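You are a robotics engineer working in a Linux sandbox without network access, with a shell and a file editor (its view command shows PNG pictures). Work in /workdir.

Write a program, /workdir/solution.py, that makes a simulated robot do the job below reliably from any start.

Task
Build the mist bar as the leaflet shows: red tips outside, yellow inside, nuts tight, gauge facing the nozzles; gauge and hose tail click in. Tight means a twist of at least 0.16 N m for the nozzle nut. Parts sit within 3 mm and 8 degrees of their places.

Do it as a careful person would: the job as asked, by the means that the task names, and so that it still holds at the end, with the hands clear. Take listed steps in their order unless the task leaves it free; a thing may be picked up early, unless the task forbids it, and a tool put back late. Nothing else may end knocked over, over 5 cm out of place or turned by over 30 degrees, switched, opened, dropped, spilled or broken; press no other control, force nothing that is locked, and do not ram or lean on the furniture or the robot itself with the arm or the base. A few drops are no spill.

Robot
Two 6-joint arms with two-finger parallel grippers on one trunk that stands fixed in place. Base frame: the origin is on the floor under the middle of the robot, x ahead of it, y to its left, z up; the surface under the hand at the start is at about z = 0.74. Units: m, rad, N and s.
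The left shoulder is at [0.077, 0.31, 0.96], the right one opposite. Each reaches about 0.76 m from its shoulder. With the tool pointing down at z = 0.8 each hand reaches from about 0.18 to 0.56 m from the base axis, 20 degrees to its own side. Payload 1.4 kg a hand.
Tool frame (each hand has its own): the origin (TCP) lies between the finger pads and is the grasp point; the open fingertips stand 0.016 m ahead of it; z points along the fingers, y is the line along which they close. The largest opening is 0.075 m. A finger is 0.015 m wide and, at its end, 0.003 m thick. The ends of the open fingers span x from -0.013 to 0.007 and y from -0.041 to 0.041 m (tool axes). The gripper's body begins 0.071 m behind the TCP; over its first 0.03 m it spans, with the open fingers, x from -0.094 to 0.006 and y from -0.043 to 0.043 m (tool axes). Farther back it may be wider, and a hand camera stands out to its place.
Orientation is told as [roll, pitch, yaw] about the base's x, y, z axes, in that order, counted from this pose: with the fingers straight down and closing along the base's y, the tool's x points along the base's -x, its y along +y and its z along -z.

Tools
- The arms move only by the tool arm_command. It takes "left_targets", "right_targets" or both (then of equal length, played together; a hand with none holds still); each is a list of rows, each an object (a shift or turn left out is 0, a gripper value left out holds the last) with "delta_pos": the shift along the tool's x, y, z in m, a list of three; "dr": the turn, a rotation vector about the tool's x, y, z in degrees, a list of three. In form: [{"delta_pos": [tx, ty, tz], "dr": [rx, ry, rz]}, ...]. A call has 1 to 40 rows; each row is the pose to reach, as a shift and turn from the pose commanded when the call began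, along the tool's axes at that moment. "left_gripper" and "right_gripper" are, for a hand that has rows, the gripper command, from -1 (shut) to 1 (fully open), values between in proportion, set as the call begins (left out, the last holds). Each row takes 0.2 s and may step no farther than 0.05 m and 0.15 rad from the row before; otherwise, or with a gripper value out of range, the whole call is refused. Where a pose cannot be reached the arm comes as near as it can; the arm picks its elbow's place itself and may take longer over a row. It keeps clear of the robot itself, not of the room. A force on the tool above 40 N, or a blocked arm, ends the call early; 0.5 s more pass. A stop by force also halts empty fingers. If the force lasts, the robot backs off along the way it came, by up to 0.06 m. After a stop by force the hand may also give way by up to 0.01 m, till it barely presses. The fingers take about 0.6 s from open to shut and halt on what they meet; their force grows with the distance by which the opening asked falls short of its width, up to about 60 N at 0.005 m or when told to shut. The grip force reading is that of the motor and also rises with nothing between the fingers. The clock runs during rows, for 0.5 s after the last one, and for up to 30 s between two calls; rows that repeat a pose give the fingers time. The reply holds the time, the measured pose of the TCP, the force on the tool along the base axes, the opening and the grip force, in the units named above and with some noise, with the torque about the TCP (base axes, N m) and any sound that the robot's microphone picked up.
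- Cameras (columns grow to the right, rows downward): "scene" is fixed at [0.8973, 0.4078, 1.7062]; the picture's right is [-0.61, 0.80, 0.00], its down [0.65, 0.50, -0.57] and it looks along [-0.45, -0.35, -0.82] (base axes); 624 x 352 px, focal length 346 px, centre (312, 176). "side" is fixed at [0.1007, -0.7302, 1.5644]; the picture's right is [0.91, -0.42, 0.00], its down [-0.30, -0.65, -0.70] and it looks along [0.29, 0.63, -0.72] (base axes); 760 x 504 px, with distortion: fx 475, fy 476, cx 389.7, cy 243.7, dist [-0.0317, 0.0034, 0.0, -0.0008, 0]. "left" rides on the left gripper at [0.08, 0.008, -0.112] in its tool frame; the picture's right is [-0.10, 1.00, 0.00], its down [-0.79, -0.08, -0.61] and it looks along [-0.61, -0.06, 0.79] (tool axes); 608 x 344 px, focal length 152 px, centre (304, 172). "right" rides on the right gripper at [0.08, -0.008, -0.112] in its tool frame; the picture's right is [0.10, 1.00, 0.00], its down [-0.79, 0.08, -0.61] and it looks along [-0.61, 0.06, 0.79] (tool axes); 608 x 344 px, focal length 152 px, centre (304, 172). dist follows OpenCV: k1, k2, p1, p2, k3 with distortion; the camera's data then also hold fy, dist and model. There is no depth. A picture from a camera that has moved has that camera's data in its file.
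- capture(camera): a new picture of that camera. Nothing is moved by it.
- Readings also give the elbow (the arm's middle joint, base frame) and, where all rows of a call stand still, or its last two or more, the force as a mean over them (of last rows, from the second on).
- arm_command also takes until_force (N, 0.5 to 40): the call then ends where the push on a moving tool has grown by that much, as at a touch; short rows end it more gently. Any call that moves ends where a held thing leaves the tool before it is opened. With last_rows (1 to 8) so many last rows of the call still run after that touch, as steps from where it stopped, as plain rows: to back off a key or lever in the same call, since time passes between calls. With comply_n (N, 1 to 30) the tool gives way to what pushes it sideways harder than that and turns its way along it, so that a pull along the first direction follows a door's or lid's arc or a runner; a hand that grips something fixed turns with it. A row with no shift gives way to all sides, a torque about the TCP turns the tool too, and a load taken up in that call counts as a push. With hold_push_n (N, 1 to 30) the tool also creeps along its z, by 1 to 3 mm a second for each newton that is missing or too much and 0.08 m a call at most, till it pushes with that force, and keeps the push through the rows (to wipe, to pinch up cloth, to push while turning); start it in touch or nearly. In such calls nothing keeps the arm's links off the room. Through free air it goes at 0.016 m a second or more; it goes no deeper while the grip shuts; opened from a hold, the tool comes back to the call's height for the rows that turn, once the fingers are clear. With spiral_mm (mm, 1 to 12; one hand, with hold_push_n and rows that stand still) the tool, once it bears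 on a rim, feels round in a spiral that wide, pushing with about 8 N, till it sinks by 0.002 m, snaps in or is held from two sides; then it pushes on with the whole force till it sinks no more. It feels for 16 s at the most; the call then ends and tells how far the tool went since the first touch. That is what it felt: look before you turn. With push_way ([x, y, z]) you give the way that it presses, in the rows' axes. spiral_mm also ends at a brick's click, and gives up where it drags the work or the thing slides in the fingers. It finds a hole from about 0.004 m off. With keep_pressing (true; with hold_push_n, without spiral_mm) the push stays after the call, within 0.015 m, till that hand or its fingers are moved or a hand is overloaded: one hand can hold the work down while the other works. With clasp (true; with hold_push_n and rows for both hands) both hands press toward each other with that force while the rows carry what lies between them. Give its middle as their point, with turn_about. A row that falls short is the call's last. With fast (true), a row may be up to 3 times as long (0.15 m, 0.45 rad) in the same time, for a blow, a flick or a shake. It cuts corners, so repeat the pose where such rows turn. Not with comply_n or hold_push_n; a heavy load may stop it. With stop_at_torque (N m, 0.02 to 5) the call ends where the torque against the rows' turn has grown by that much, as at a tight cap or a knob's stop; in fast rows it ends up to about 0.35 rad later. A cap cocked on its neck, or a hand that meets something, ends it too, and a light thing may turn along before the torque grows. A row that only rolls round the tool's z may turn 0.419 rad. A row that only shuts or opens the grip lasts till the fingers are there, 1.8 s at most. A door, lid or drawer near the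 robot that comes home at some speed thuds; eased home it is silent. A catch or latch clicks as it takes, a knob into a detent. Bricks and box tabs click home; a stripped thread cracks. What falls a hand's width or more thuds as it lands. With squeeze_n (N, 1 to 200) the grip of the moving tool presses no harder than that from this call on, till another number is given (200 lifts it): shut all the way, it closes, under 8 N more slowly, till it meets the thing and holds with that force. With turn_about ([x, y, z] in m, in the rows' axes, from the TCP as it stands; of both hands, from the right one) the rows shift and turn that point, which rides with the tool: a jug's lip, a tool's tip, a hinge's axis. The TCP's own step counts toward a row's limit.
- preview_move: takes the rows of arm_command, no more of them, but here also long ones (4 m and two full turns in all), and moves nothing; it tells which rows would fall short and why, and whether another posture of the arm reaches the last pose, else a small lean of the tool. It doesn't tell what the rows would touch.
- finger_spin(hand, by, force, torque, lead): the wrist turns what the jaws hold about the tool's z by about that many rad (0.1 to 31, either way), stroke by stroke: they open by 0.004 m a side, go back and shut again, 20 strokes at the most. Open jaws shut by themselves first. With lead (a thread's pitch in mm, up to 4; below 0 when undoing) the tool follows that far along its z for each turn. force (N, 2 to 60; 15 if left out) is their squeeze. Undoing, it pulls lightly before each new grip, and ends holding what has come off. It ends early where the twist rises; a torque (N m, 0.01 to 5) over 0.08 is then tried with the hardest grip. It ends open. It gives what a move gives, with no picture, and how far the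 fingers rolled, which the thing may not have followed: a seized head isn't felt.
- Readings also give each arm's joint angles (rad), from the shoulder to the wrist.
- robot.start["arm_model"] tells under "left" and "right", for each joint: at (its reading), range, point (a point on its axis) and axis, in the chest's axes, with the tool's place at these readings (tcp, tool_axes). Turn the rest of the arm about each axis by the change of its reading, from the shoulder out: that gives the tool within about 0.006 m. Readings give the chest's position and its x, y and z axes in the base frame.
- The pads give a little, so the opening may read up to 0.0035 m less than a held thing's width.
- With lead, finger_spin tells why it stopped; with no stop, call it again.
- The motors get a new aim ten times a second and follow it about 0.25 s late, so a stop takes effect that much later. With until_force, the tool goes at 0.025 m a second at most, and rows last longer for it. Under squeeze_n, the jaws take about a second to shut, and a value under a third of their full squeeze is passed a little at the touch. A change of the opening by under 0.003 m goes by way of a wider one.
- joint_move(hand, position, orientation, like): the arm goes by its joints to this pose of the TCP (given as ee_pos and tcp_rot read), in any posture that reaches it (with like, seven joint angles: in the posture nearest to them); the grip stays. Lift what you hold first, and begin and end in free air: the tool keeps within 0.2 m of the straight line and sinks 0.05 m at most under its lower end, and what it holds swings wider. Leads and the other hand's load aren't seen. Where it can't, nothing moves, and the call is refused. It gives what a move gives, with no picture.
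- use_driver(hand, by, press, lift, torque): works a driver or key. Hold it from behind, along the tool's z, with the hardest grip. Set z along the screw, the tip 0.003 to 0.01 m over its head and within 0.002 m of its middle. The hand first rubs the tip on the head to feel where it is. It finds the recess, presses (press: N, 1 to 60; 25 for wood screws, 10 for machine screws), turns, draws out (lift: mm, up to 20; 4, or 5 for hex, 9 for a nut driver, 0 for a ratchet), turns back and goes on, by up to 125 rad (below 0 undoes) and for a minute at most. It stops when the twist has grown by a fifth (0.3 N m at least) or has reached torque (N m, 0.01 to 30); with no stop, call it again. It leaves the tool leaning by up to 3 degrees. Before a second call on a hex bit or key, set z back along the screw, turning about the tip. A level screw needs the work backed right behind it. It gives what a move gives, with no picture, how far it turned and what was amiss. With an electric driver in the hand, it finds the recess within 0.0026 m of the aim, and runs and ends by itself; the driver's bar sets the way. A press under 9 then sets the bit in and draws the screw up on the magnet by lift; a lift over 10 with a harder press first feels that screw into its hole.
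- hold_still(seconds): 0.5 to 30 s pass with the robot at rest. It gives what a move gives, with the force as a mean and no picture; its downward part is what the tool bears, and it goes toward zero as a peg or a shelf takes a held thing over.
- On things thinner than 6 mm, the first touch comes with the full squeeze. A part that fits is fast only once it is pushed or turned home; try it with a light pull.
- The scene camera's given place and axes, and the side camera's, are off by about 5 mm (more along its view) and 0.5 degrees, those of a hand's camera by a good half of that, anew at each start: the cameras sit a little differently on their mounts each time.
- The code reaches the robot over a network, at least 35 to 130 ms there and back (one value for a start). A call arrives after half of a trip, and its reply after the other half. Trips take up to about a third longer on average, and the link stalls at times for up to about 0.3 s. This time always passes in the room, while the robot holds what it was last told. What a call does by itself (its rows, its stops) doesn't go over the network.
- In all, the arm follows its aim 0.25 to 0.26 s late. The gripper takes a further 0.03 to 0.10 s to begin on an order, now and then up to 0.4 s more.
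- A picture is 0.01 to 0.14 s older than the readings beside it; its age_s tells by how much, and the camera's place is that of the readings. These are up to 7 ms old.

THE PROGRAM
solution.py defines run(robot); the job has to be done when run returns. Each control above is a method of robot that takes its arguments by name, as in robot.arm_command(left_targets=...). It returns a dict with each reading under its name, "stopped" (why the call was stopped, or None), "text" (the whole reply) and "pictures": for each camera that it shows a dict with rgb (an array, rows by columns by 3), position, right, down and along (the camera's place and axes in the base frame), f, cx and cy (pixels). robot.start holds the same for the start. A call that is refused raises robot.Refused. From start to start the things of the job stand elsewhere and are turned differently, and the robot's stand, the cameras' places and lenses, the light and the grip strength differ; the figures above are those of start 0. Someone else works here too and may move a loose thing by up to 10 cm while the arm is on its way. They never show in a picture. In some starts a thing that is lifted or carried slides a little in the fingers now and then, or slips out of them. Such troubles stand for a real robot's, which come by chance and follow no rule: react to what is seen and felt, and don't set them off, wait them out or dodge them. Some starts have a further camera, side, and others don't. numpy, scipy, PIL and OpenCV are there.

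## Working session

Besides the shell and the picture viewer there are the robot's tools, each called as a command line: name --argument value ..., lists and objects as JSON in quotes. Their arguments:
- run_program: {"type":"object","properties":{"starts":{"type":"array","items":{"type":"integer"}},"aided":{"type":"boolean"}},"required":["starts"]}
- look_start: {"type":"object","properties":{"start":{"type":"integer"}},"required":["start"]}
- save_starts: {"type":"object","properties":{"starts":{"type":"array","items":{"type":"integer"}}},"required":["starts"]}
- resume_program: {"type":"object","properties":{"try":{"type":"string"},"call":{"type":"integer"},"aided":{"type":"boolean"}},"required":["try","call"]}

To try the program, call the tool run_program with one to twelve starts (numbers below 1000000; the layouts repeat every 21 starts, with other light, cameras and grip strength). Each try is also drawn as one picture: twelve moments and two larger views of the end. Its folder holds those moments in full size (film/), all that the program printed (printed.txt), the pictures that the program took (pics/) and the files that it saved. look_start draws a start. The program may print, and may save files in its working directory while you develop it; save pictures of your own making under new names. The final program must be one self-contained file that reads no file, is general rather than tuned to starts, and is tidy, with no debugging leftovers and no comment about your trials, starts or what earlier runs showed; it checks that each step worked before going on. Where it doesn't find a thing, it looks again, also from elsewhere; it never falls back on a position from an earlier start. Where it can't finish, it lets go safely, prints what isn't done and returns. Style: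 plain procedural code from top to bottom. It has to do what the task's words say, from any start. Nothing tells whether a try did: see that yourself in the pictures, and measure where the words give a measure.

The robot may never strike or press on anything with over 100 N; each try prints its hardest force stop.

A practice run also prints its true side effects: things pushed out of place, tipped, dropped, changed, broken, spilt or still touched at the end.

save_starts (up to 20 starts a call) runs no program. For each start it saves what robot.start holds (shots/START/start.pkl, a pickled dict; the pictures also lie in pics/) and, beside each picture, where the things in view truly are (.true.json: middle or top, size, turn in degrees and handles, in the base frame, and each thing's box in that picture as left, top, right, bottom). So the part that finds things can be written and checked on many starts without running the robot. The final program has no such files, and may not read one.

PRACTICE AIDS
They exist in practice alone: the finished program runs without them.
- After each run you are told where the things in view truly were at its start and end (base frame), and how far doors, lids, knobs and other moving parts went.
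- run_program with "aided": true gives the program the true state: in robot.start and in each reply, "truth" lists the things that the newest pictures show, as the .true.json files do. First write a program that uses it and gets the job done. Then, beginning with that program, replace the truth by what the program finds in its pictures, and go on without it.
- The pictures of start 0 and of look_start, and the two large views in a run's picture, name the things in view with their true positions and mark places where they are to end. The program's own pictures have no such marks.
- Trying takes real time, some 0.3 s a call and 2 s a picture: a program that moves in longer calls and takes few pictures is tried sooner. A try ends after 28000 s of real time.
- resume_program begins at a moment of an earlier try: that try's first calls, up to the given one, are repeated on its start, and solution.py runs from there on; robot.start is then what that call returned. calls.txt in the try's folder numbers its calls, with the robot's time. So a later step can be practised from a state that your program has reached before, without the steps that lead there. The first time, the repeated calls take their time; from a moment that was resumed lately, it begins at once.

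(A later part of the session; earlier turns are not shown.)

```bash
cd /workdir; grep -c "'snap'" runs/041_start*/out.txt | sed 's/.*start//' | tr '\n' ' '; echo; grep -H "left the tool" runs/041_start*/out.txt | cut -c1-90; W=190 tools/g 041_start197 180 700 "." "dial|fingers|nudge|soft" | head -60
```

```text
172/out.txt:2 174/out.txt:2 175/out.txt:2 189/out.txt:2 197/out.txt:0 201/out.txt:2 202/out.txt:2 205/out.txt:2 207/out.txt:2 209/out.txt:2 
runs/041_start189/out.txt: 992    ! right stopped in row 12 (right hand): the held thing l
runs/041_start197/out.txt: 461    ! left stopped in row 6 (left hand): the held thing left
 232 furniture 1 2 13
 232 parts 14 h1.6@0.450,0.164/0 n1.7@0.224,-0.163/0 n1.6@0.361,-0.090/0 s1.6@0.511,0.223/0 n1.6@0.500,-0.116/0 s1.6@0.544,-0.072/1 s1.5@0.761,0.398/0 y1.5@0.582,0.180/1 s1.5@0.788,0.460/0 r
 232 STEP 0 strainer put_in call 73
 273 locate strainer 1.63 0.77 0.89 0 err [3.5 -3. 4.6] tilt 0 yaw -109.0
 273 NOT TAKEN strainer [0.7884 0.4588 0.7706] True
 273 route gauge left tilt 64 cost 7.3 7.5 slant -0.12 side 3 
 282 locate gauge 1.49 0.72 0.78 1 err [3.4 -1.6 3.4] tilt 0 yaw 120.0
 282 route gauge left tilt 60 cost 8.9 12.4 slant -0.22 side 3 
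 287 refine gauge 0.68 0.79 [0.1 -0.3 0.2]
 287 refine gauge 0.64 0.80 [-0.2 -0.2 0.2]
 287 take 0 [-0.5 -0.5 -54.3] err [3.6 -2.1 3.7] tilt 0 yaw 120.0
 292 refine gauge 0.67 0.82 [-0.2 1.4 0.5]
 292 take 1 [-3.7 2. -9.4] err [3.4 -0.7 4.2] tilt 0 yaw 120.0
 294 refine gauge 0.63 0.76 [-0.2 0.1 0.3]
 294 take 2 [-1.6 0.8 -1.7] err [3.2 -0.6 4.5] tilt 0 yaw 120.0
 302 refine gauge 0.64 0.70 [0.1 -0. 0.4]
 302 take 3 [1. -0.1 4.2] err [3.3 -0.6 4.9] tilt 0 yaw 120.0
 308 refine gauge 0.63 0.71 [-0.4 0. 0.3]
 308 take 4 [0.1 -0.3 1.5] err [3. -0.6 5.2] tilt 0 yaw 120.0
 312 gap 0.0524 0.0535 [-0.3 0.4 52.5]
 314 bring cost 4.0
 325 held 0.62 0.61 0.65 [-0.9 -1. 0.3 1.2] [-0.9 -1. 0.6 2.2] 0.0517 err [-2. 2.3 0.8] tilt 2 yaw 46.0
 325 bring cost 3.7
 330 lower -3.0 1.1
 337 set down err [-0.9 5.2 0.5] tilt 0 yaw 45.0
 337 route gauge right tilt -10 cost 0.8 8.3 slant 0.0 side 0 VIA [0.288 -0.118 0.748] 0
 365 locate gauge 1.29 0.72 0.57 1 err [-0.5 1.1 1.8] tilt 0 yaw 45.0
 365 route gauge right tilt -10 cost 0.1 7.6 slant 0.0 side 0 VIA [0.288 -0.118 0.748] 0
 378 refine gauge 0.64 0.00 [-0.3 0.5 -0.6]
 378 refine gauge 0.60 0.00 [-1.7 -0.9 -0.4]
 378 take 0 [-2.6 -0.9 -37.4] err [-2.7 0.9 0.7] tilt 0 yaw 45.0
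 381 refine gauge 0.61 0.00 [0.3 0.3 -0.5]
 381 take 1 [0.3 -0.1 -3.1] err [-2.4 1.2 0.2] tilt 0 yaw 45.0
 386 refine gauge 0.61 0.00 [0.1 0.4 -0.3]
 386 take 2 [1. 0.5 -0.9] err [-2.3 1.6 -0.] tilt 0 yaw 45.0
 391 gap 0.0219 0.0216 [1.2 -0. 57.1]
 394 bring cost 0.1
 398 held 0.67 0.69 0.00 [-0.5 -0.4 0.1 -0.1] [-0.4 -0.5 0.4 -12.5] 0.0219 err [-1.2 -0.1 -0.3] tilt 0 yaw 1.0
 398 bring cost 0.1
 403 lower -3.0 -1.2
 404 lower -5.0 -1.4
 410 set down err [-2.9 -0.5 0.5] tilt 0 yaw 0.0
 410 route gauge left tilt 66 cost 1.1 1.1 slant 0.0 side 3 
 432 locate gauge 1.40 0.63 0.78 0 err [-0.6 2.1 1.6] tilt 0 yaw 0.0
 432 route gauge left tilt 66 cost 0.4 0.4 slant 0.0 side 3 
 437 refine gauge 0.59 0.81 [0.1 -0.2 -0.2]
 437 refine gauge 0.53 0.82 [0.1 -0.2 -0.5]
 437 take 0 [1. -1.6 -38.8] err [-0.6 1.7 0.9] tilt 0 yaw 0.0
 441 refine gauge 0.55 0.81 [0.3 0.4 -0.1]
 441 take 1 [2. -0.8 1.1] err [-0.3 2.1 0.9] tilt 0 yaw 0.0
 445 refine gauge 0.58 0.81 [0.1 0.1 -0.]
 445 take 2 [1.2 -0.8 2.7] err [-0.2 2.2 0.8] tilt 0 yaw 0.0
 452 refine gauge 0.53 0.81 [0. 0.2 0.7]
 452 take 3 [1.2 -0.6 2.] err [-0.2 2.4 1.5] tilt 0 yaw 0.0
 457 gap 0.0498 0.049 [-0.3 -0.3 57.1]
 461 ! left stopped in row 6 (left hand): the held thing left the tool; the commanded pose is now the measured one {} [-0.5, -0.4, -0.6]
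 462 anchor left False [0. -0.1 -0.2 -0.6 0.8 -0.2]
 478 locate strainer 1.67 0.80 0.90 1 err [4.1 -2.7 4.8] tilt 0 yaw -109.0
 478 held 0.04 0.03 0.00 [-0.4 0.6 -0. 1.7] [0. 0.2 0. 32.5] 0.0 err [492.2 548.7 100.] tilt 90 yaw -125.0
 478 drag 0 7.3 [-0.15 1.26 0.4 0.19]
```

```bash
cd /workdir && W=190 tools/g 041_start197 440 940 "STEP|NOT|GONE|LOST|parts|route|locate|held" | head -70
```

```text
 461 ! left stopped in row 6 (left hand): the held thing left the tool; the commanded pose is now the measured one {} [-0.5, -0.4, -0.6]
 478 locate strainer 1.67 0.80 0.90 1 err [4.1 -2.7 4.8] tilt 0 yaw -109.0
 478 held 0.04 0.03 0.00 [-0.4 0.6 -0. 1.7] [0. 0.2 0. 32.5] 0.0 err [492.2 548.7 100.] tilt 90 yaw -125.0
 513 LOST gauge 0.0
 518 STEP 0 strainer put_in call 213
 518 route strainer left tilt 58 cost 1.9 3.5 slant 0.0 side 1 
 525 locate strainer 1.61 0.76 0.87 0 err [3.7 -2.2 4.7] tilt 0 yaw -109.0
 525 NOT TAKEN strainer [0.7875 0.4593 0.7707] True
 525 STEP 0 strainer put_in call 217
 525 route strainer left tilt 58 cost 1.3 2.9 slant 0.0 side 1 
 533 locate strainer 1.68 0.79 0.91 0 err [3.4 -3.4 4.] tilt 0 yaw 78.0
 533 route strainer left tilt 58 cost 1.3 2.9 slant 0.0 side 0 
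 566 held 0.68 0.68 0.74 [-1. 0.4 0.1 0.5] [-1. 0.4 0.3 7.4] 0.0163 err [3.1 -0.1 3.4] tilt 0 yaw 78.0
 569 held 0.71 0.73 0.76 [-1.1 0.2 -0. -2.6] [-1.2 0.2 -0.3 -48.9] 0.0158 err [3.4 0.3 4.9] tilt 1 yaw 78.0
 576 held 0.71 0.70 0.67 [-1.2 0.1 -0. -2.] [-1.3 0.1 -0.3 -43.4] 0.0158 err [-0.1 0.5 0.5] tilt 0 yaw 45.0
 586 held 0.73 0.71 0.71 [-1.1 0.2 0. -1.7] [-1.2 0.2 0.1 -19.8] 0.0158 err [-0.9 0.6 0.3] tilt 1 yaw 45.0
 598 STEP 1 strainer put_in call 274
 598 route strainer left tilt 25 cost 0.0 0.2 slant 0.0 side 35 
 610 locate strainer 1.76 0.85 0.91 0 err [3.2 -0.5 0.] tilt 0 yaw -99.0
 610 route strainer left tilt 25 cost 0.0 0.2 slant 0.0 side 35 
 623 held 0.67 0.78 0.80 [-0.7 -0.1 0. 1.] [-0.9 -0.1 -0. -16.6] 0.0167 SLID err [2.7 0.4 -0.3] tilt 0 yaw -99.0
 626 held 0.72 0.71 0.79 [-0. -0.1 -0.1 2.1] [0. -0.1 -0.1 14.9] 0.016 err [2.5 -0.3 0.6] tilt 1 yaw -99.0
 631 held 0.66 0.63 0.83 [0.2 0.1 -0.1 7.1] [3. 0. 1.9 479.] 0.016 err [-0.1 -1.3 0.9] tilt 1 yaw -117.0
 637 held 0.66 0.67 0.83 [0.1 0.1 -0. 1.9] [0.2 0. -0.1 38.1] 0.016 err [0.5 -0.9 0.1] tilt 1 yaw -117.0
 650 STEP 2 strainer put_in call 307
 650 route strainer right tilt 25 cost 0.8 1.0 slant 0.0 side 4 
 675 locate strainer 1.73 0.82 0.91 1 err [0.1 -0.1 1.4] tilt 0 yaw 106.0
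 675 route strainer right tilt 25 cost 0.1 0.3 slant 0.0 side 4 
 692 held 0.43 0.43 0.65 [-0.9 0. -0. -1.5] [-0.8 -0.1 -0.3 10.5] 0.0163 err [-0.5 -0.6 1.] tilt 0 yaw 106.0
 695 held 0.60 0.60 0.76 [-0.8 -0.2 -0. -0.1] [-0.8 -0.2 -0.1 -0.4] 0.0156 err [-0.3 -0. 2.6] tilt 1 yaw 106.0
 700 held 0.60 0.59 0.76 [-0.7 -0.4 -0. 0.5] [-0.8 -0.4 -0. 4.3] 0.0156 err [-0.2 0.8 0.5] tilt 0 yaw 110.0
 705 held 0.39 0.40 0.74 [-0.9 -0.1 -0. 0.] [-0.9 -0.2 0. -5.8] 0.0156 err [-0.7 -0.2 -0.3] tilt 1 yaw 111.0
 718 STEP 3 strainer put_in call 344
 740 locate strainer 1.63 0.76 0.88 0 err [3.3 -3.5 3.5] tilt 0 yaw -109.0
 740 NOT TAKEN strainer [0.7878 0.4591 0.7695] True
 740 STEP 3 strainer put_in call 350
 750 locate strainer 1.61 0.74 0.88 0 err [5. -2.7 2.8] tilt 0 yaw -109.0
 750 NOT TAKEN strainer [0.7896 0.4599 0.7688] True
 750 STEP 3 strainer put_in call 354
 760 locate strainer 1.65 0.77 0.89 0 err [5.4 -3.4 2.7] tilt 0 yaw -109.0
 760 NOT TAKEN strainer [0.79 0.4591 0.7687] True
 760 STEP 3 strainer put_in call 358
 770 locate strainer 1.68 0.79 0.89 0 err [3.8 -3. 2.9] tilt 0 yaw -109.0
 770 NOT TAKEN strainer [0.7883 0.4595 0.7689] True
 770 STEP 3 strainer put_in call 362
 779 locate strainer 1.59 0.72 0.86 1 err [9. -2.6 1.3] tilt 0 yaw -109.0
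 779 NOT TAKEN strainer [0.7936 0.4599 0.7673] True
 779 STEP 3 strainer put_in call 366
 788 locate strainer 1.67 0.79 0.89 0 err [5.4 -4.6 2.8] tilt 0 yaw -109.0
 788 NOT TAKEN strainer [0.79 0.458 0.7688] True
 788 STEP 3 strainer put_in call 370
 799 locate strainer 1.67 0.79 0.89 1 err [5.1 -3.5 2.8] tilt 0 yaw -109.0
 799 NOT TAKEN strainer [0.7897 0.4591 0.7688] True
 799 STEP 3 strainer put_in call 374
 808 locate strainer 1.66 0.78 0.89 0 err [4.9 -4.2 2.9] tilt 0 yaw -109.0
 808 NOT TAKEN strainer [0.7894 0.4584 0.7689] True
 808 STEP 3 strainer put_in call 378
 818 locate strainer 1.63 0.75 0.88 1 err [8.4 -2.8 1.8] tilt 0 yaw -109.0
 818 NOT TAKEN strainer [0.7931 0.4597 0.7678] True
 818 STEP 3 strainer put_in call 382
 827 locate strainer 1.67 0.79 0.89 0 err [3.8 -3.6 3.7] tilt 0 yaw -109.0
 827 NOT TAKEN strainer [0.7884 0.4589 0.7697] True
 827 STEP 3 strainer put_in call 386
 837 locate strainer 1.65 0.78 0.88 1 err [4.7 -5.1 3.3] tilt 0 yaw -109.0
 837 NOT TAKEN strainer [0.7893 0.4574 0.7693] True
 837 STEP 3 strainer put_in call 390
 847 locate strainer 1.65 0.77 0.89 0 err [6.4 -3.3 2.3] tilt 0 yaw -109.0
 847 NOT TAKEN strainer [0.7909 0.4592 0.7683] True
 847 STEP 3 strainer put_in call 394
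 856 locate strainer 1.63 0.76 0.89 0 err [3.5 -3. 3.4] tilt 0 yaw -109.0
```

```bash
cd /workdir && cat src/y_run.py
```

```text
# ---------------------------------------------------------------- the job

def begin(robot):
    """The program's picture of the world, before it has looked round."""
    w = Record(robot=robot, x=np.zeros(51), furniture=[], parts=[], troubles=[], fitted={},
               busy=None, heard="", loose={}, surveys=0, in_vain=0, calibrated=False,
               P=spread(ARM_DOUBT, ARM_DOUBT, CAMERA_DOUBT, CAMERA_DOUBT, PLACE_DOUBT),
               fixed=[c for c in ("scene", "side") if c in robot.start["pictures"]],
               arm={hand: Record(trail=np.array([-FRICTION, FRICTION + PLAY]), q=0, load=0,
                                 part=None, adrift=True) for hand in HANDS})
    w.x[SLOT["manifold"]] = -5                      # out of the way until it has been seen
    read(w, robot.start)
    for hand, arm in w.arm.items():
        arm.aim = arm.q
        arm.mount = inv(arm.told) @ develop(hand, robot.start["pictures"][hand]).told
    return w


def candidates(w, step):
    """The loose parts that may go to a step's seat; left parts are best for left seats."""
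    kind = STEPS[step][0]
    seats = sorted((s for s in range(len(STEPS)) if STEPS[s][0] == kind and s not in w.fitted),
                   key=lambda s: (manifold_pose(w.x) @ STEPS[s][1])[1, 3])
    parts = sorted((p for p in w.parts if p.kind == kind), key=lambda p: mark(p)[1])
    port = (manifold_pose(w.x) @ STEPS[step][1])[:2, 3]
    costs = [abs(i - seats.index(step)) + .6 * len(troubles(w, p))
             - 3.5 * (norm(mark(p)[:2] - port) < .03) for i, p in enumerate(parts)]
    return [parts[i] for i in np.argsort(costs)]


def stretch(hand, part):
    return norm((mark(part) - BASE[hand])[:2])


def nearer_hand(part):
    return min(HANDS, key=lambda hand: stretch(hand, part))


def pick_up(w, part, last=0):
    """Lifts a part and returns the hand; None if that fails or it had to go to a stopover."""
    seen_by, there = [], True
    while there:
        plan = route(w, part, last)
        hand = plan.hand if plan else nearer_hand(part)
        if seen_by[-1:] == [hand] or len(seen_by) > 2:
            break
        seen_by.append(hand)
        there = inspect(w, hand, part)
    if there and plan and take(w, hand, part, plan):
        if plan.shaky:
            put_aside(w, hand)
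        elif plan.stop is None or not set_down(w, hand, plan.stop @ spins(part.kind)):
            return hand
        return None
    log("   NOT TAKEN" if there else "   GONE", part.kind, mark(part), plan is None)  #D
    note_trouble(w, hand, part, plan.grasp if there and plan else np.eye(4))
    if there and not plan and part.kind == "gauge" and lean(part.T) > 1:
        slide_gauge(w, hand, part)
    elif there and not plan and part.kind != "gauge" and stretch(hand, part) > FAR:
        draw_near(w, hand, part)
    elif not there or len(troubles(w, part)) % 3 == 0:
        survey(w)
    return None


def drag(w, hand, part, way):
    """Makes a level stroke that takes a part along."""
    steps = np.r_[np.linspace(0, DRAG, 21)[1:], DRAG - .003]
    follow(w, hand, within_limits(w, hand, frame(np.outer(steps, way)) @ tool(w, hand)))
    log("   dragged", look(w, hand).index, versus(w, part))  #D
    part.T = frame(way * DRAG * (.4 if part.kind == "gauge" else .9)) @ part.T


def slide_gauge(w, hand, part):
    """Hooks the fingers behind a lying gauge that no grasp reaches, and draws it nearer."""
    ahead = bearing(hand, mark(part))
    way, solids = -turn("z", ahead)[:3, 0], obstacles(w, part)
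    along, behind, height, heading, tilt, roll = (axis.ravel() for axis in np.meshgrid(
        (.008, .054), (.012, .016, .02), (.003, .007), (-.3, -.15, 0, .15, .3),
        np.radians(np.arange(10, 62, 3)), (-.4, -.2, 0, .2, .4)))
    radius = np.where(along > .03, [[.025], [.011]], .0045)
    tips = (apply(part.T, np.outer(along, [0, 0, 1])) - np.outer(radius[0] + behind, way)
            + np.outer(radius[1] - height, [0, 0, 1]))
    poses = pinch(tips, ahead + heading, tilt) @ turn("z", roll) @ up(-.005)
    cost = (effort(w, hand, poses, .006, obstacles(w)) + tilt - 300 * height + 3 * roll ** 2
            + effort(w, hand, frame(way * DRAG) @ poses, .006, solids))
    start = poses[cost.argmin()]
    log("   slide", cost.min(), np.array([along, behind, height, heading, tilt, roll])[:, cost.argmin()])  #D
    if np.isfinite(cost.min()) and travel(w, hand, up(.025) @ start, .006):
        follow(w, hand, vertical(w, hand, start, .025, 0, .004), exact=True)
        drag(w, hand, part, way)
        rise(w, hand, .035, step=.005)


def best_drag(w, hand, part):
    """A tool pose that has the held gauge's foot behind a part, and the way to drag it."""
    arm, here, best = w.arm[hand], mark(part), (np.inf, None, None)
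    heading, tilt, roll = (axis.ravel() for axis in np.meshgrid(
        np.arange(-.9, 1, .15), np.radians(np.arange(50, 84, 2)), np.arange(-.8, .9, .2)))
    poses = pinch([0, 0, 0], bearing(hand, here) + heading, tilt) @ turn("z", roll)
    held, body = poses @ arm.part.grasp, corners(placed(part.T, KINDS[part.kind].body))
    poses, axes = frame(-held[:, :3, 3]) @ poses, held[:, :3, 2]
    solids = [s for s in obstacles(w, part) if corners([s])[:, 2].max() > surface(w, here) + .002]
    for aside in (0, -.35, .35, -.7, .7):
        way = -turn("z", bearing(hand, here) + aside)[:3, 0]
        behind = way * ((body - here) @ way - .011).min()
        foot = np.r_[here[:2], level_under(w, part.kind, part.T)] + behind
        starts = frame(foot) @ up(.001 + .0045 * norm(axes[:, :2])) @ poses
        room = min(distance(s, here + np.outer([.015, .03], way)).min() for s in solids)
        cost = (sum(effort(w, hand, frame(way * d) @ starts, arm.gap, obstacles(w, part))
                    for d in (0, DRAG)) + 4 * abs(aside) + 9 * (room < .012)
                + (axes @ way / .12) ** 2 + 3 * norm(axes[:, :2]) ** 2)
        if cost.min() < best[0]:
            best = cost.min(), starts[cost.argmin()], way
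            log("   drag", aside, round(cost.min(), 1), np.array([heading, tilt, roll, axes @ way])[:, cost.argmin()].round(2))  #D
    return best[1:]


def draw_near(w, hand, part):
    """Slides a part that is beyond the fingers' reach nearer, with the foot of the gauge."""
    flat = np.full((2, 4, len(TILTS)), np.inf)
    flat[HANDS.index(hand)] = ((TILTS - 1.14) / .05) ** 2
    for _ in range(5):
        gauges = [p for p in w.parts if p.kind == "gauge"]
        if gauges and not holds(w, hand) and pick_up(w, gauges[0], flat) not in (None, hand):
            put_aside(w, w.busy)
    for _ in range(8):
        if not (holds(w, hand) and inspect(w, hand, part)
                and stretch(hand, part) > FAR and first_efforts(w, part)[0].min() > 4):
            break
        regard(w, hand)
        start, way = best_drag(w, hand, part)
        if start is None:
            break
        if approach(w, hand, part, inv(part.T) @ start):
            drag(w, hand, part, way)
        rise(w, hand, .035, step=.005)
    if w.arm[hand].part:
        put_aside(w, hand, mark(part))


def tip_is_missing(w, step, views):
    """Whether nothing red or yellow shows in a nut's bore; if so, the tip is to be put in again."""
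    seat = STEPS[step][1]
    bore, warmth = apply(manifold_pose(w.x) @ seat, [0, 0, .0275]), []
    for view in views:
        light, red, yellow = sample(view.tones, window(view, bore, .004)[0]).T
        if len(light):
            warmth.append(np.percentile((red + 2 * yellow) / 3 / (light + 20), 75))
    log("   warmth", np.round(warmth, 2), "TIP MISSING" * int(max(warmth, default=1) < .17))  #D
    missing = max(warmth, default=1) < .17
    for earlier, (kind, place) in list(w.fitted.items()):
        if missing and "tip" in kind and place[0, 3] == seat[0, 3]:
            del w.fitted[earlier]
    return missing


def insert(w, step):
    """Makes one try at putting a step's part into its port, or brings it a leg nearer."""
    (kind, seat), parts = STEPS[step], candidates(w, step)
    if not parts:
        survey(w)
        w.in_vain += not candidates(w, step)
        return False
    part, home = parts[0], seat @ up(KINDS[kind].rest)
    if (norm(mark(part) - apply(manifold_pose(w.x) @ home, [0, 0, KINDS[kind].mark])) < .012
            and kind not in ("nut", *CLICK_IN) and seen_seated(w, nearer_hand(part), kind, home)):
        return True
    blocker = in_the_way(w, part, seat)
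    if blocker:
        if hand := pick_up(w, blocker):
            put_aside(w, hand, mark(part))
        return False
    hand = pick_up(w, part, efforts(w, part, manifold_pose(w.x) @ seat) + AWKWARD)
    if hand is None:
        return False
    w.heard = ""
    entered = holds(w, hand) and feel_in(w, hand, seat)
    if holds(w, hand) and not entered:
        put_aside(w, hand)
        note_trouble(w, hand, part, inv(part.grasp))
        return False
    if entered and kind in CLICK_IN:
        press_home(w, hand)
    let_go(w, hand, part.opening)
    views = seen_seated(w, hand, kind, home)
    placed_well = "snap" in w.heard if kind in CLICK_IN else views
    if placed_well and not (kind == "nut" and tip_is_missing(w, step, views)):
        return True
    log("   NOT SEATED")  #D
    part.T = manifold_pose(w.x) @ (home if views else seat @ up(min(KINDS[kind].rims)))
    part.upright = False
    if (entered or views) and inspect(w, hand, part):
        w.parts.append(part)
    else:
        survey(w)
    return False


def put_in(w, step):
    """Makes one try at a step of the leaflet, and notes its part as fitted once that is checked."""
    kind, seat = STEPS[step]
    if insert(w, step):
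        w.fitted[step] = kind, seat @ up(KINDS[kind].rest)
        if kind == "nut":
            w.loose[step] = Record(turned=0, firm=False, twists=[IDLE_TWIST] * 8)


def to_do(w):
    """The jobs left, in order.  All nuts go on before any is turned, to shield the tips."""
    jobs = [(put_in, step) for step in range(len(STEPS)) if step not in w.fitted]
    early = sum(STEPS[step][0] not in CLICK_IN for _, step in jobs)
    return jobs[:early] + [(tighten, step) for step in w.loose] + jobs[early:]


def run(robot):
    robot = Spy(robot)  #D
    w, tried = begin(robot), []
    restore(w)  #D
    for hand in HANDS:
        park(w, hand)
    while (jobs := to_do(w)) and tried.count(jobs[0]) < 20 and w.in_vain < 3:
        tried.append(jobs[0])
        job, step = jobs[0]
        log("STEP", step, STEPS[step][0], job.__name__, "call", DBG.n); checkpoint(w)  #D
        try:
            job(w, step)
        except (robot.Refused, np.linalg.LinAlgError, ValueError, cv2.error) as error:
            traceback.print_exc(file=sys.stdout)  #D
            print(f"A try at the {STEPS[step][0]} broke off: {error}")
            if w.busy and w.arm[w.busy].part:
                put_aside(w, w.busy)
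            elif w.busy:
                let_go(w, w.busy, NUT_OPENING)
    for hand in HANDS:
        park(w, hand)
    for job, step in jobs:
        print("Not done:", job.__name__.replace("_", " "), STEPS[step][0])
```

```bash
cd /workdir && cat src/h_hand.py
```

```text
# ---------------------------------------------------------------- handling parts

SQUEEZE = 50                                        # N
DIAL_SQUEEZE = 18                                   # N; a hard grip can fling the round dial away
FAR = .58                                           # m from a shoulder, where grasps grow scarce
DRAG = .04                                          # m, a stroke that slides a far part nearer
NOTCH = .061                                        # rad, a step of a stroke at a nut
FREE_TURN = 17                                      # rad that a nut runs freely at least
LEAD = .00024                                       # m that a nut sinks for each rad
NUT_OPENING = .044                                  # m, the opening for going back round a nut
IDLE_TWIST = .07                                    # N m that the joints' friction shows, about
FIRM_TWIST = .27                                    # N m, well beyond what counts as tight


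def in_fingers(kind, grasp):
    """Where a part comes to sit when the fingers shut on it: centred, and square to them."""
    askew, hold, turned = np.angle(complex(*grasp[1, :2]) ** 4) / 4, KINDS[kind].hold, np.eye(3)
    if kind != "gauge" or np.abs(grasp[1, :2]).max() > .95:
        grasp = grasp @ turn("z", askew * (kind == "gauge"))
        square = grasp[:3, :2] @ grasp[1, :2]
        turned = Rotation.align_vectors([[0, 1, 0]], [square / norm(square)])[0].as_matrix()
    return frame(apply(grasp, [0, 0, hold]) * [1, 0, 1], turned @ grasp[:3, :3]) @ up(-hold)


def holds(w, hand):
    arm = w.arm[hand]
    return arm.part is not None and arm.gap > .003


def let_go(w, hand, opening):
    """Eases the arm and the grip, so that nothing springs away; opens and draws the fingers up."""
    arm = w.arm[hand]
    command(w, hand, list(np.linspace(arm.aim, arm.q, 4)[1:]))
    for squeeze in (8, 2) if holds(w, hand) else ():
        ease(w, hand, squeeze_n=squeeze)
        log("     soft", squeeze, arm.gap, w.reply[hand + "_finger_force"])  #D
    ease(w, hand, opening, squeeze_n=10)
    arm.part = None
    rise(w, hand, .035, step=.006)


def close_on(w, hand, part, plan):
    """Shuts the fingers softly, and squeezes only if the part then sits well between them."""
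    arm, width = w.arm[hand], plan.width
    grip(w, hand, width + .004, 4, squeeze_n=6)
    for _ in range(4):
        before = arm.gap
        if not width + .001 < grip(w, hand, 0, 4) < before - .001:
            break
    log("   gap", arm.gap, round(width, 4), (apply(inv(part.T) @ tool(w, hand), [0, 0, PINCH]) * 1e3).round(1))  #D
    held, rough = inv(tool(w, hand)) @ part.T, plan.shaky and part.kind != "gauge"
    held = held if rough else in_fingers(part.kind, held)
    arm.part, part.grasp, part.taken = part, held, held
    if rough:
        return grip(w, hand, 0, 4, squeeze_n=10) > .006
    if abs(arm.gap - width) > .004:
        return False
    if width < .02 and len(troubles(w, part)) < 2:
        regard(w, hand)
        if norm(((part.grasp - held) @ up(KINDS[part.kind].hold))[:3, 3]) > .003:
            return False
    squeeze = DIAL_SQUEEZE if part.kind == "gauge" and not plan.shaky else SQUEEZE
    return abs(grip(w, hand, 0, 4, squeeze_n=squeeze) - width) < .0025


def approach(w, hand, part, pose, opening=None):
    """Brings the tool down to a pose in a part's frame, by sight; False if it gets not there."""
    arm, gap, nudges = w.arm[hand], opening or w.arm[hand].gap, 0
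    goal = off_surface(part.T @ pose, level_under(w, part.kind, part.T), gap)
    shape = hand_shape(w, hand, gap)
    lowest = apply(goal, shape[shape[:, 2] > 0, :3])[:, 2].min()
    top = corners(placed(part.T, KINDS[part.kind].body))[:, 2].max()
    travel(w, hand, up(max(top + .008 - lowest, 0)) @ goal, opening)
    view = look(w, hand)
    there = refine(w, part, part.views + [view], .004, (3, 1.8, 1))
    for attempt in range(6):
        there = there and not arm.adrift and refine(w, part, [view], .001, (2.5, 1.5, .8))
        goal = off_surface(part.T @ pose, level_under(w, part.kind, part.T), gap)
        miss = ((goal - tool(w, hand)) @ up(PINCH))[:3, 3]
        log("   take", attempt, (miss * 1e3).round(1), versus(w, part))  #D
        if not there or norm(miss) < .001 * 1.7 ** nudges or attempt == 5:
            break
        if norm(miss) < .007:
            nudge(w, hand, [0, 0, PINCH], apply(goal, [0, 0, PINCH]))
            nudges += 1
        else:
            follow(w, hand, vertical(w, hand, goal, -miss[2], .001, .004), exact=True)
        view = look(w, hand)
    return there and norm(miss * [1, 1, .5]) < .004


def take(w, hand, part, plan):
    """Grips a part and lifts it; False if that fails."""
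    part.opening = opening_for(part.kind, plan.width)
    if approach(w, hand, part, plan.grasp, part.opening) and close_on(w, hand, part, plan):
        w.parts = [p for p in w.parts if p is not part]
    else:
        w.arm[hand].part = None
        grip(w, hand, part.opening)
    rise(w, hand, .025, step=.007)
    return holds(w, hand)


def regard(w, hand, search=False):
    """Takes a picture and measures in it how the held part sits in the fingers."""
    part, view = w.arm[hand].part, look(w, hand, search)
    views, T = [within(view, view.bare)], tool(w, hand)
    others = screens(w, views, apply(T, [0, 0, .03]))
    sight = inv(part.taken) @ up(PINCH) @ turn("y", -.58)
    firm, slid = (fit(views, KINDS[part.kind].body, T @ part.taken,
                      doubt_at(sight, move, .0005, move / 2, .01, swing, .01), widths, others)
                  for move, swing, widths in ((.0014, .012, (3, 1.8, 1, .7)),
                                              (.003, .15, (4, 3, 1.8, 1, .7))))
    log("   held %.2f %.2f %.2f" % (firm.score, slid.score, overlap(views, part.kind, firm.T, others)), *[(unshift(inv(T @ part.taken @ sight) @ f.T @ sight) * 1e3).round(1)[[0, 1, 2, 4]] for f in (firm, slid)], w.arm[hand].gap, "SLID" * int(slid.score > firm.score + .1), versus(w, part, firm.T))  #D
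    part.grasp = inv(T) @ firm.T
    if slid.score > firm.score + .1:
        part.grasp = part.taken = inv(T) @ slid.T
    return view


def bring(w, hand, places, height):
    """Carries the held part to a height over the handiest of the places; returns its index."""
    part = w.arm[hand].part
    poses = places @ inv(part.grasp)
    lifted = off_surface(poses, np.array([surface(w, p) for p in places[:, :3, 3]]), part.opening)
    cost = (effort(w, hand, lifted, part.opening, obstacles(w), True) + 20 * poses[:, 2, 1] ** 2
            + 2 * (1 - places[:, 2, 2]) + norm((poses - tool(w, hand))[:, :3, 3]))
    best = np.argmin(cost)
    log("   bring cost %.1f" % cost[best])  #D
    for _ in range(3 if np.isfinite(cost[best]) else 0):
        if holds(w, hand) and travel(w, hand, up(height) @ poses[best]) and holds(w, hand):
            return best
    return None


def spins(kind):
    """The turns about its own axis that make no difference to a part."""
    return turn("z", np.arange(1 if kind == "gauge" else 48) * np.pi / 24)


def set_down(w, hand, places):
    """Puts the held part down at one of the places; False if it cannot be brought there."""
    part = w.arm[hand].part
    if bring(w, hand, places, .02) is None:
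        return False
    regard(w, hand)
    best, height = bring(w, hand, places, .012), .012
    if best is None:
        return False
    part.T, part.upright = places[best], lean(places[best]) < .1
    goal = part.T @ inv(part.grasp)
    for aim in np.arange(-.003, -.014, -.002):
        moved = follow(w, hand, vertical(w, hand, goal, height, aim, .0025))
        height = (tool(w, hand) - goal)[2, 3]
        log("   lower", round(aim * 1e3, 1), round(height * 1e3, 1))  #D
        if not moved or height > aim + .003:
            break
    let_go(w, hand, part.opening)
    w.parts.append(part)
    log("   set down", versus(w, part))  #D
    return True


def put_aside(w, hand, shun=(9, 9, 9)):
    """Frees a hand: what it holds goes to an open place away from shun, standing if it can."""
    part, spots = w.arm[hand].part, free_spots(w, w.arm[hand].part)
    ways = list(itertools.product(np.arange(8) * np.pi / 4, (0, KINDS[part.kind].lying)))
    choices = [[resting(w, part.kind, spot, *way) @ spins(part.kind)[::3] for way in ways
                for spot in spots if norm(spot - shun) > apart] for apart in (.23, .1, 0)]
    anyhow = [pinch(spot, bearing(hand, spot), .3) @ part.grasp for spot in spots]
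    choices.append([up([surface(w, T[:3, 3]) - underside(part.kind, T)]) @ T for T in anyhow])
    for places in choices:
        if holds(w, hand) and places and set_down(w, hand, np.vstack(places)):
            return
    log("   LOST", part.kind, w.arm[hand].gap)  #D
    let_go(w, hand, part.opening)


def push(w, hand, force):
    """Bears straight down on the held part, so that it may slide; returns how far it sank."""
    arm, T = w.arm[hand], tool(w, hand)
    arm.load = arm.aim - arm.q
    follow(w, hand, vertical(w, hand, T, 0, -.001, .002), exact=True,
           load=pressing(hand, arm.q, arm.part.grasp[:3, 3], force))
    log("     push", force, ((tool(w, hand) - T)[:3, 3] * 1e3).round(1), w.heard)  #D
    return (T - tool(w, hand))[2, 3]


def foot_over(w, hand, seat):
    """Where the held part's foot is seen, from its seat; None if it is gone or has keeled over."""
    if w.arm[hand].gap < .89 * KINDS[w.arm[hand].part.kind].width:
        return None
    view = regard(w, hand, True)
    manifold = manifold_pose(w.x) if view.manifold is None else view.manifold
    return (tool(w, hand) @ w.arm[hand].part.grasp - manifold @ seat)[:3, 3]


def hover(w, hand, seat, aim):
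    """Brings the held part's foot, upright, to a place just over its seat; False if it cannot."""
    arm, part = w.arm[hand], w.arm[hand].part
    for _ in range(5):
        held, port = tool(w, hand) @ part.grasp, manifold_pose(w.x) @ seat
        if arm.adrift or lean(held) > .07 or norm((held - port)[:2, 3] - aim[:2]) > .009:
            if bring(w, hand, port @ spins(part.kind), aim[2] + KINDS[part.kind].berth) is None:
                return False
        foot = foot_over(w, hand, seat)
        if foot is None:
            return False
        log("   dip aim", (aim * 1e3).round(1), "foot", (foot * 1e3).round(1), seated(w, part.kind, seat))  #D
        held, miss = tool(w, hand) @ part.grasp, aim - foot
        if lean(held) < .07 and norm(miss[:2]) < .009:
            close = miss[2] > -.009
            nudge(w, hand, part.grasp[:3, 3], held[:3, 3] + miss * [1, 1, close])
            if close:
                return True
            rise(w, hand, miss[2] + .002, step=.003)
    return False


def outcomes(spec, feet, aimed):
    """For places where a dip may have ended, how well each fits entering and missing the port."""
    off, depth, to_go = norm(feet[:, :2]), min(spec.rims) - feet[:, 2], feet[:, 2] - spec.rest
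    on_rim, at_rest = 1 / (1 + (np.array([depth, to_go]) / .0006) ** 4)
    fits, sunk = 1 / (1 + (off / spec.play) ** 6), ramp(depth, .0025, .004) * (to_go > -.002)
    stopped = on_rim + .05 * (depth < 0) + .1 * (off > .011) + 1e-4
    return np.array([(fits + .2 * (off < .007)) * (at_rest + .3 * sunk),
                     (1 - .7 * np.maximum(fits, aimed)) * stopped])


def feel_in(w, hand, seat):
    """Dips the held part at its port till it enters; False if it does not.

    One camera leaves the part's place uncertain, most of all along the line of sight.  A
    cloud of possible errors is weighed by how deep each dip went, and tells where to dip next."""
    arm, part, random = w.arm[hand], w.arm[hand].part, np.random.default_rng(0)
    spec, top = KINDS[part.kind], max(KINDS[part.kind].rims) + .003
    regard(w, hand)
    if bring(w, hand, manifold_pose(w.x) @ seat @ spins(part.kind), top + spec.berth) is None:
        return False
    sight = tool(w, hand)[:3, :3] @ (part.grasp - arm.mount)[:3, 3]
    depth = np.hypot(.0011, 1.2 * norm((part.grasp - part.taken)[:3, 3]))
    errors = random.standard_t(4, (1000, 5)) @ np.vstack(
        [depth * sight / norm(sight), .0008 * sight / norm(sight) * [1, 1, 0], .0004 * np.eye(3)])
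    close = np.exp(-(norm(errors[:, None, :2] - errors[:, :2]) / spec.play) ** 2)
    weights = missed = np.ones(len(errors))
    for _ in range(12):
        likeliest = np.argmax(close @ missed)
        if not hover(w, hand, seat, np.r_[-errors[likeliest, :2], top]):
            break
        slope = tool(w, hand)[2, :3] @ jacobian(hand, arm.q)[:3, 1]
        inch(w, hand, -.006 / slope * np.eye(6)[1])
        if len(spec.rims) > 1:
            follow(w, hand, vertical(w, hand, tool(w, hand), 0, spec.rest - max(spec.rims), .002))
        for force in (2, 3.5):
            push(w, hand, force)
        foot = foot_over(w, hand, seat)
        if foot is None:
            break
        entered, missed = weights * outcomes(spec, foot + errors, close[likeliest])
        weights = entered + missed
        log("       foot", _, (foot * 1e3).round(1), "in %.2f" % (entered.sum() / weights.sum()), seated(w, part.kind, seat))  #D
        if entered.sum() > .85 * weights.sum():
            return True
        rise(w, hand, max(top + .001 - foot[2], .003), step=.003)
    rise(w, hand, .03)
    return False


def press_home(w, hand):
    """Pushes the held part down, harder and harder, until it clicks."""
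    force = 3
    for _ in range(20):
        if "snap" in w.heard or force > 20 or w.arm[hand].adrift:
            break
        if push(w, hand, force) < .001:
            force += 3


def seen_seated(w, hand, kind, seat):
    """Views from two sides or more that show a part at its seat; none if it is not there."""
    part, views = Record(kind=kind), [look(w, hand, True)]
    for _ in range(3):
        part.T = manifold_pose(w.x) @ seat
        look_at(w, hand, part, views)
        port = manifold_pose(w.x) @ seat
        for view in views:
            if view.manifold is not None:
                view.pose = manifold_pose(w.x) @ view.on_manifold
        others, doubt = screens(w, views, mark(part)), spread(.002, .002, .003, .08, .08, .1)
        found = fit(views, KINDS[kind].body, port, doubt, (3, 1.8, .8), others)
        off, share = unshift(inv(port) @ found.T), overlap(views, kind, found.T, others)
        log("   seated? %.2f %.2f" % (found.score, share), (off * 1e3).round(1), seated(w, kind, seat))  #D
        middle = apply(found.T, [0, 0, KINDS[kind].mark])
        sights = np.array([view.pose[:3, 3] for view in views]) - middle
        across = np.cross(middle - apply(port, [0, 0, KINDS[kind].mark]), sights)
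        if (min(share, .48) + found.score > .75 and norm(off[3:]) < .07 * len(views)
                and (norm(across) / norm(sights)).max() < .0014 + .0004 * len(views)):
            return views
    return []


def widest_stroke(w, seat):
    """The hand and the tool poses for a long clockwise stroke at a nut, with room to spare."""
    point, best = apply(manifold_pose(w.x) @ seat, [0, 0, .016]), (-np.inf, None, None)
    solids = [s for s in obstacles(w) if norm((s.T[:3, 3] - point)[:2]) > .002]
    for hand, tilt in itertools.product(HANDS, np.radians(np.arange(10, 71, 2.5))):
        poses = pinch(point, bearing(hand, point) - NOTCH * np.arange(-20, 21), tilt) @ up(.004)
        slack = leeway(w, hand, up([[0], [.035]]) @ poses).min(0)
        room = clearance(poses, hand_shape(w, hand, NUT_OPENING), solids)
        for least_room, least_slack, risk in ((.007, .1, 0), (.005, .08, 2),
                                              (.003, .06, 5), (0, .02, 14)):
            good = (room > least_room) & (slack > least_slack)
            for usable, group in itertools.groupby(range(len(poses)), good.__getitem__):
                arc = poses[list(group)]
                worth = (8 * np.log(len(arc)) - risk - 4 * abs(tilt - .35)
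                         - norm(point - BASE[hand]) + .5 * (hand == w.busy))
                if usable and len(arc) > 4 and worth > best[0]:
                    best = worth, hand, arc
                    DBG.risk = risk  #D
    if best[1]: log("   stroke", best[1], len(best[2]), round(180 - np.degrees(lean(best[2][0]))), "risk", DBG.risk)  #D
    return best[1:]


def stroke(w, hand, path, nut):
    """Grips a nut and turns it along a path, warily near its end; True once it is tight.

    The median of the nut's torque readings so far is the joints' own friction."""
    arm, strain, rest = w.arm[hand], np.zeros(1), path[1:]
    ease(w, hand, 0, squeeze_n=.8 * SQUEEZE)
    while rest and grips_nut(arm):
        count = 1 if strain[-1] > .1 or nut.firm else max(3, int((FREE_TURN - nut.turned) / NOTCH))
        before, rows, rest = tool(w, hand), rest[:count], rest[count:]
        follow(w, hand, rows[::-2][::-1])
        nut.turned -= unshift(tool(w, hand) @ inv(before))[5]
        nut.twists.append(w.reply[hand + "_torque"][2])
        strain = np.array(nut.twists[-6:]) - np.median(nut.twists)
        log("     twist", len(rest), nut.twists[-1], arm.gap, w.reply[hand + "_ft_force"], w.heard)  #D
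        if (strain[-1] > FIRM_TWIST or (strain > .17).all()) and grips_nut(arm):
            nut.twists += [IDLE_TWIST] * 6
            return True
    return False


def grips_nut(arm):
    return abs(arm.gap - KINDS["nut"].width) < .002 and not arm.adrift


def strokes(w, hand, arc, nut):
    """Comes down on a nut, makes some strokes along an arc and lets go; True if it got tight."""
    way_in = vertical(w, hand, arc[0], .035, .003, .006)
    for _ in range(max(4, 100 // len(arc))):
        path = within_limits(w, hand, up(.003 - min(nut.turned, 19) * LEAD) @ arc)
        follow(w, hand, way_in + path[:1], exact=True)
        tight = stroke(w, hand, path, nut)
        log("   turned", round(np.degrees(nut.turned)), tight)  #D
        if tight or not grips_nut(w.arm[hand]):
            break
        ease(w, hand, NUT_OPENING)
        way_in = path[:0:-2]
    let_go(w, hand, NUT_OPENING)
    return tight


def tighten(w, step):
    """Screws a nut down till it has taken a firm twist in two grips running and is seen home."""
    nut, seat, unsure, views = w.loose[step], STEPS[step][1], 0, []
    for _ in range(16):
        (hand, arc), planned, before = widest_stroke(w, seat), manifold_pose(w.x), nut.turned
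        if hand is None or unsure == 4:
            break
        arc = arc[len(arc) // 4:] if nut.firm else arc
        travel(w, hand, up(.035) @ arc[0], NUT_OPENING)
        seen = any(view.manifold is not None for view in views + [look(w, hand, True)])
        correction, views = manifold_pose(w.x) @ inv(planned), []
        if not seen or norm((correction @ arc[0] - arc[0])[:3, 3]) > .005:
            unsure += 1
            views = study_manifold(w, hand, unsure)
            continue
        firm = strokes(w, hand, correction @ arc, nut)
        if firm and nut.firm and nut.turned - before < 1 and seen_seated(w, hand, "nut", seat):
            w.fitted[step] = STEPS[step]
            del w.loose[step]
            return
        nut.firm, unsure = firm, 0
        if not firm and nut.turned - before < .1:
            break
    survey(w)
    heights = np.linspace(KINDS["nut"].rest, 0, 3)
    if not any(seen_seated(w, hand or "right", "nut", seat @ up(height)) for height in heights):
        del w.fitted[step], w.loose[step]
```

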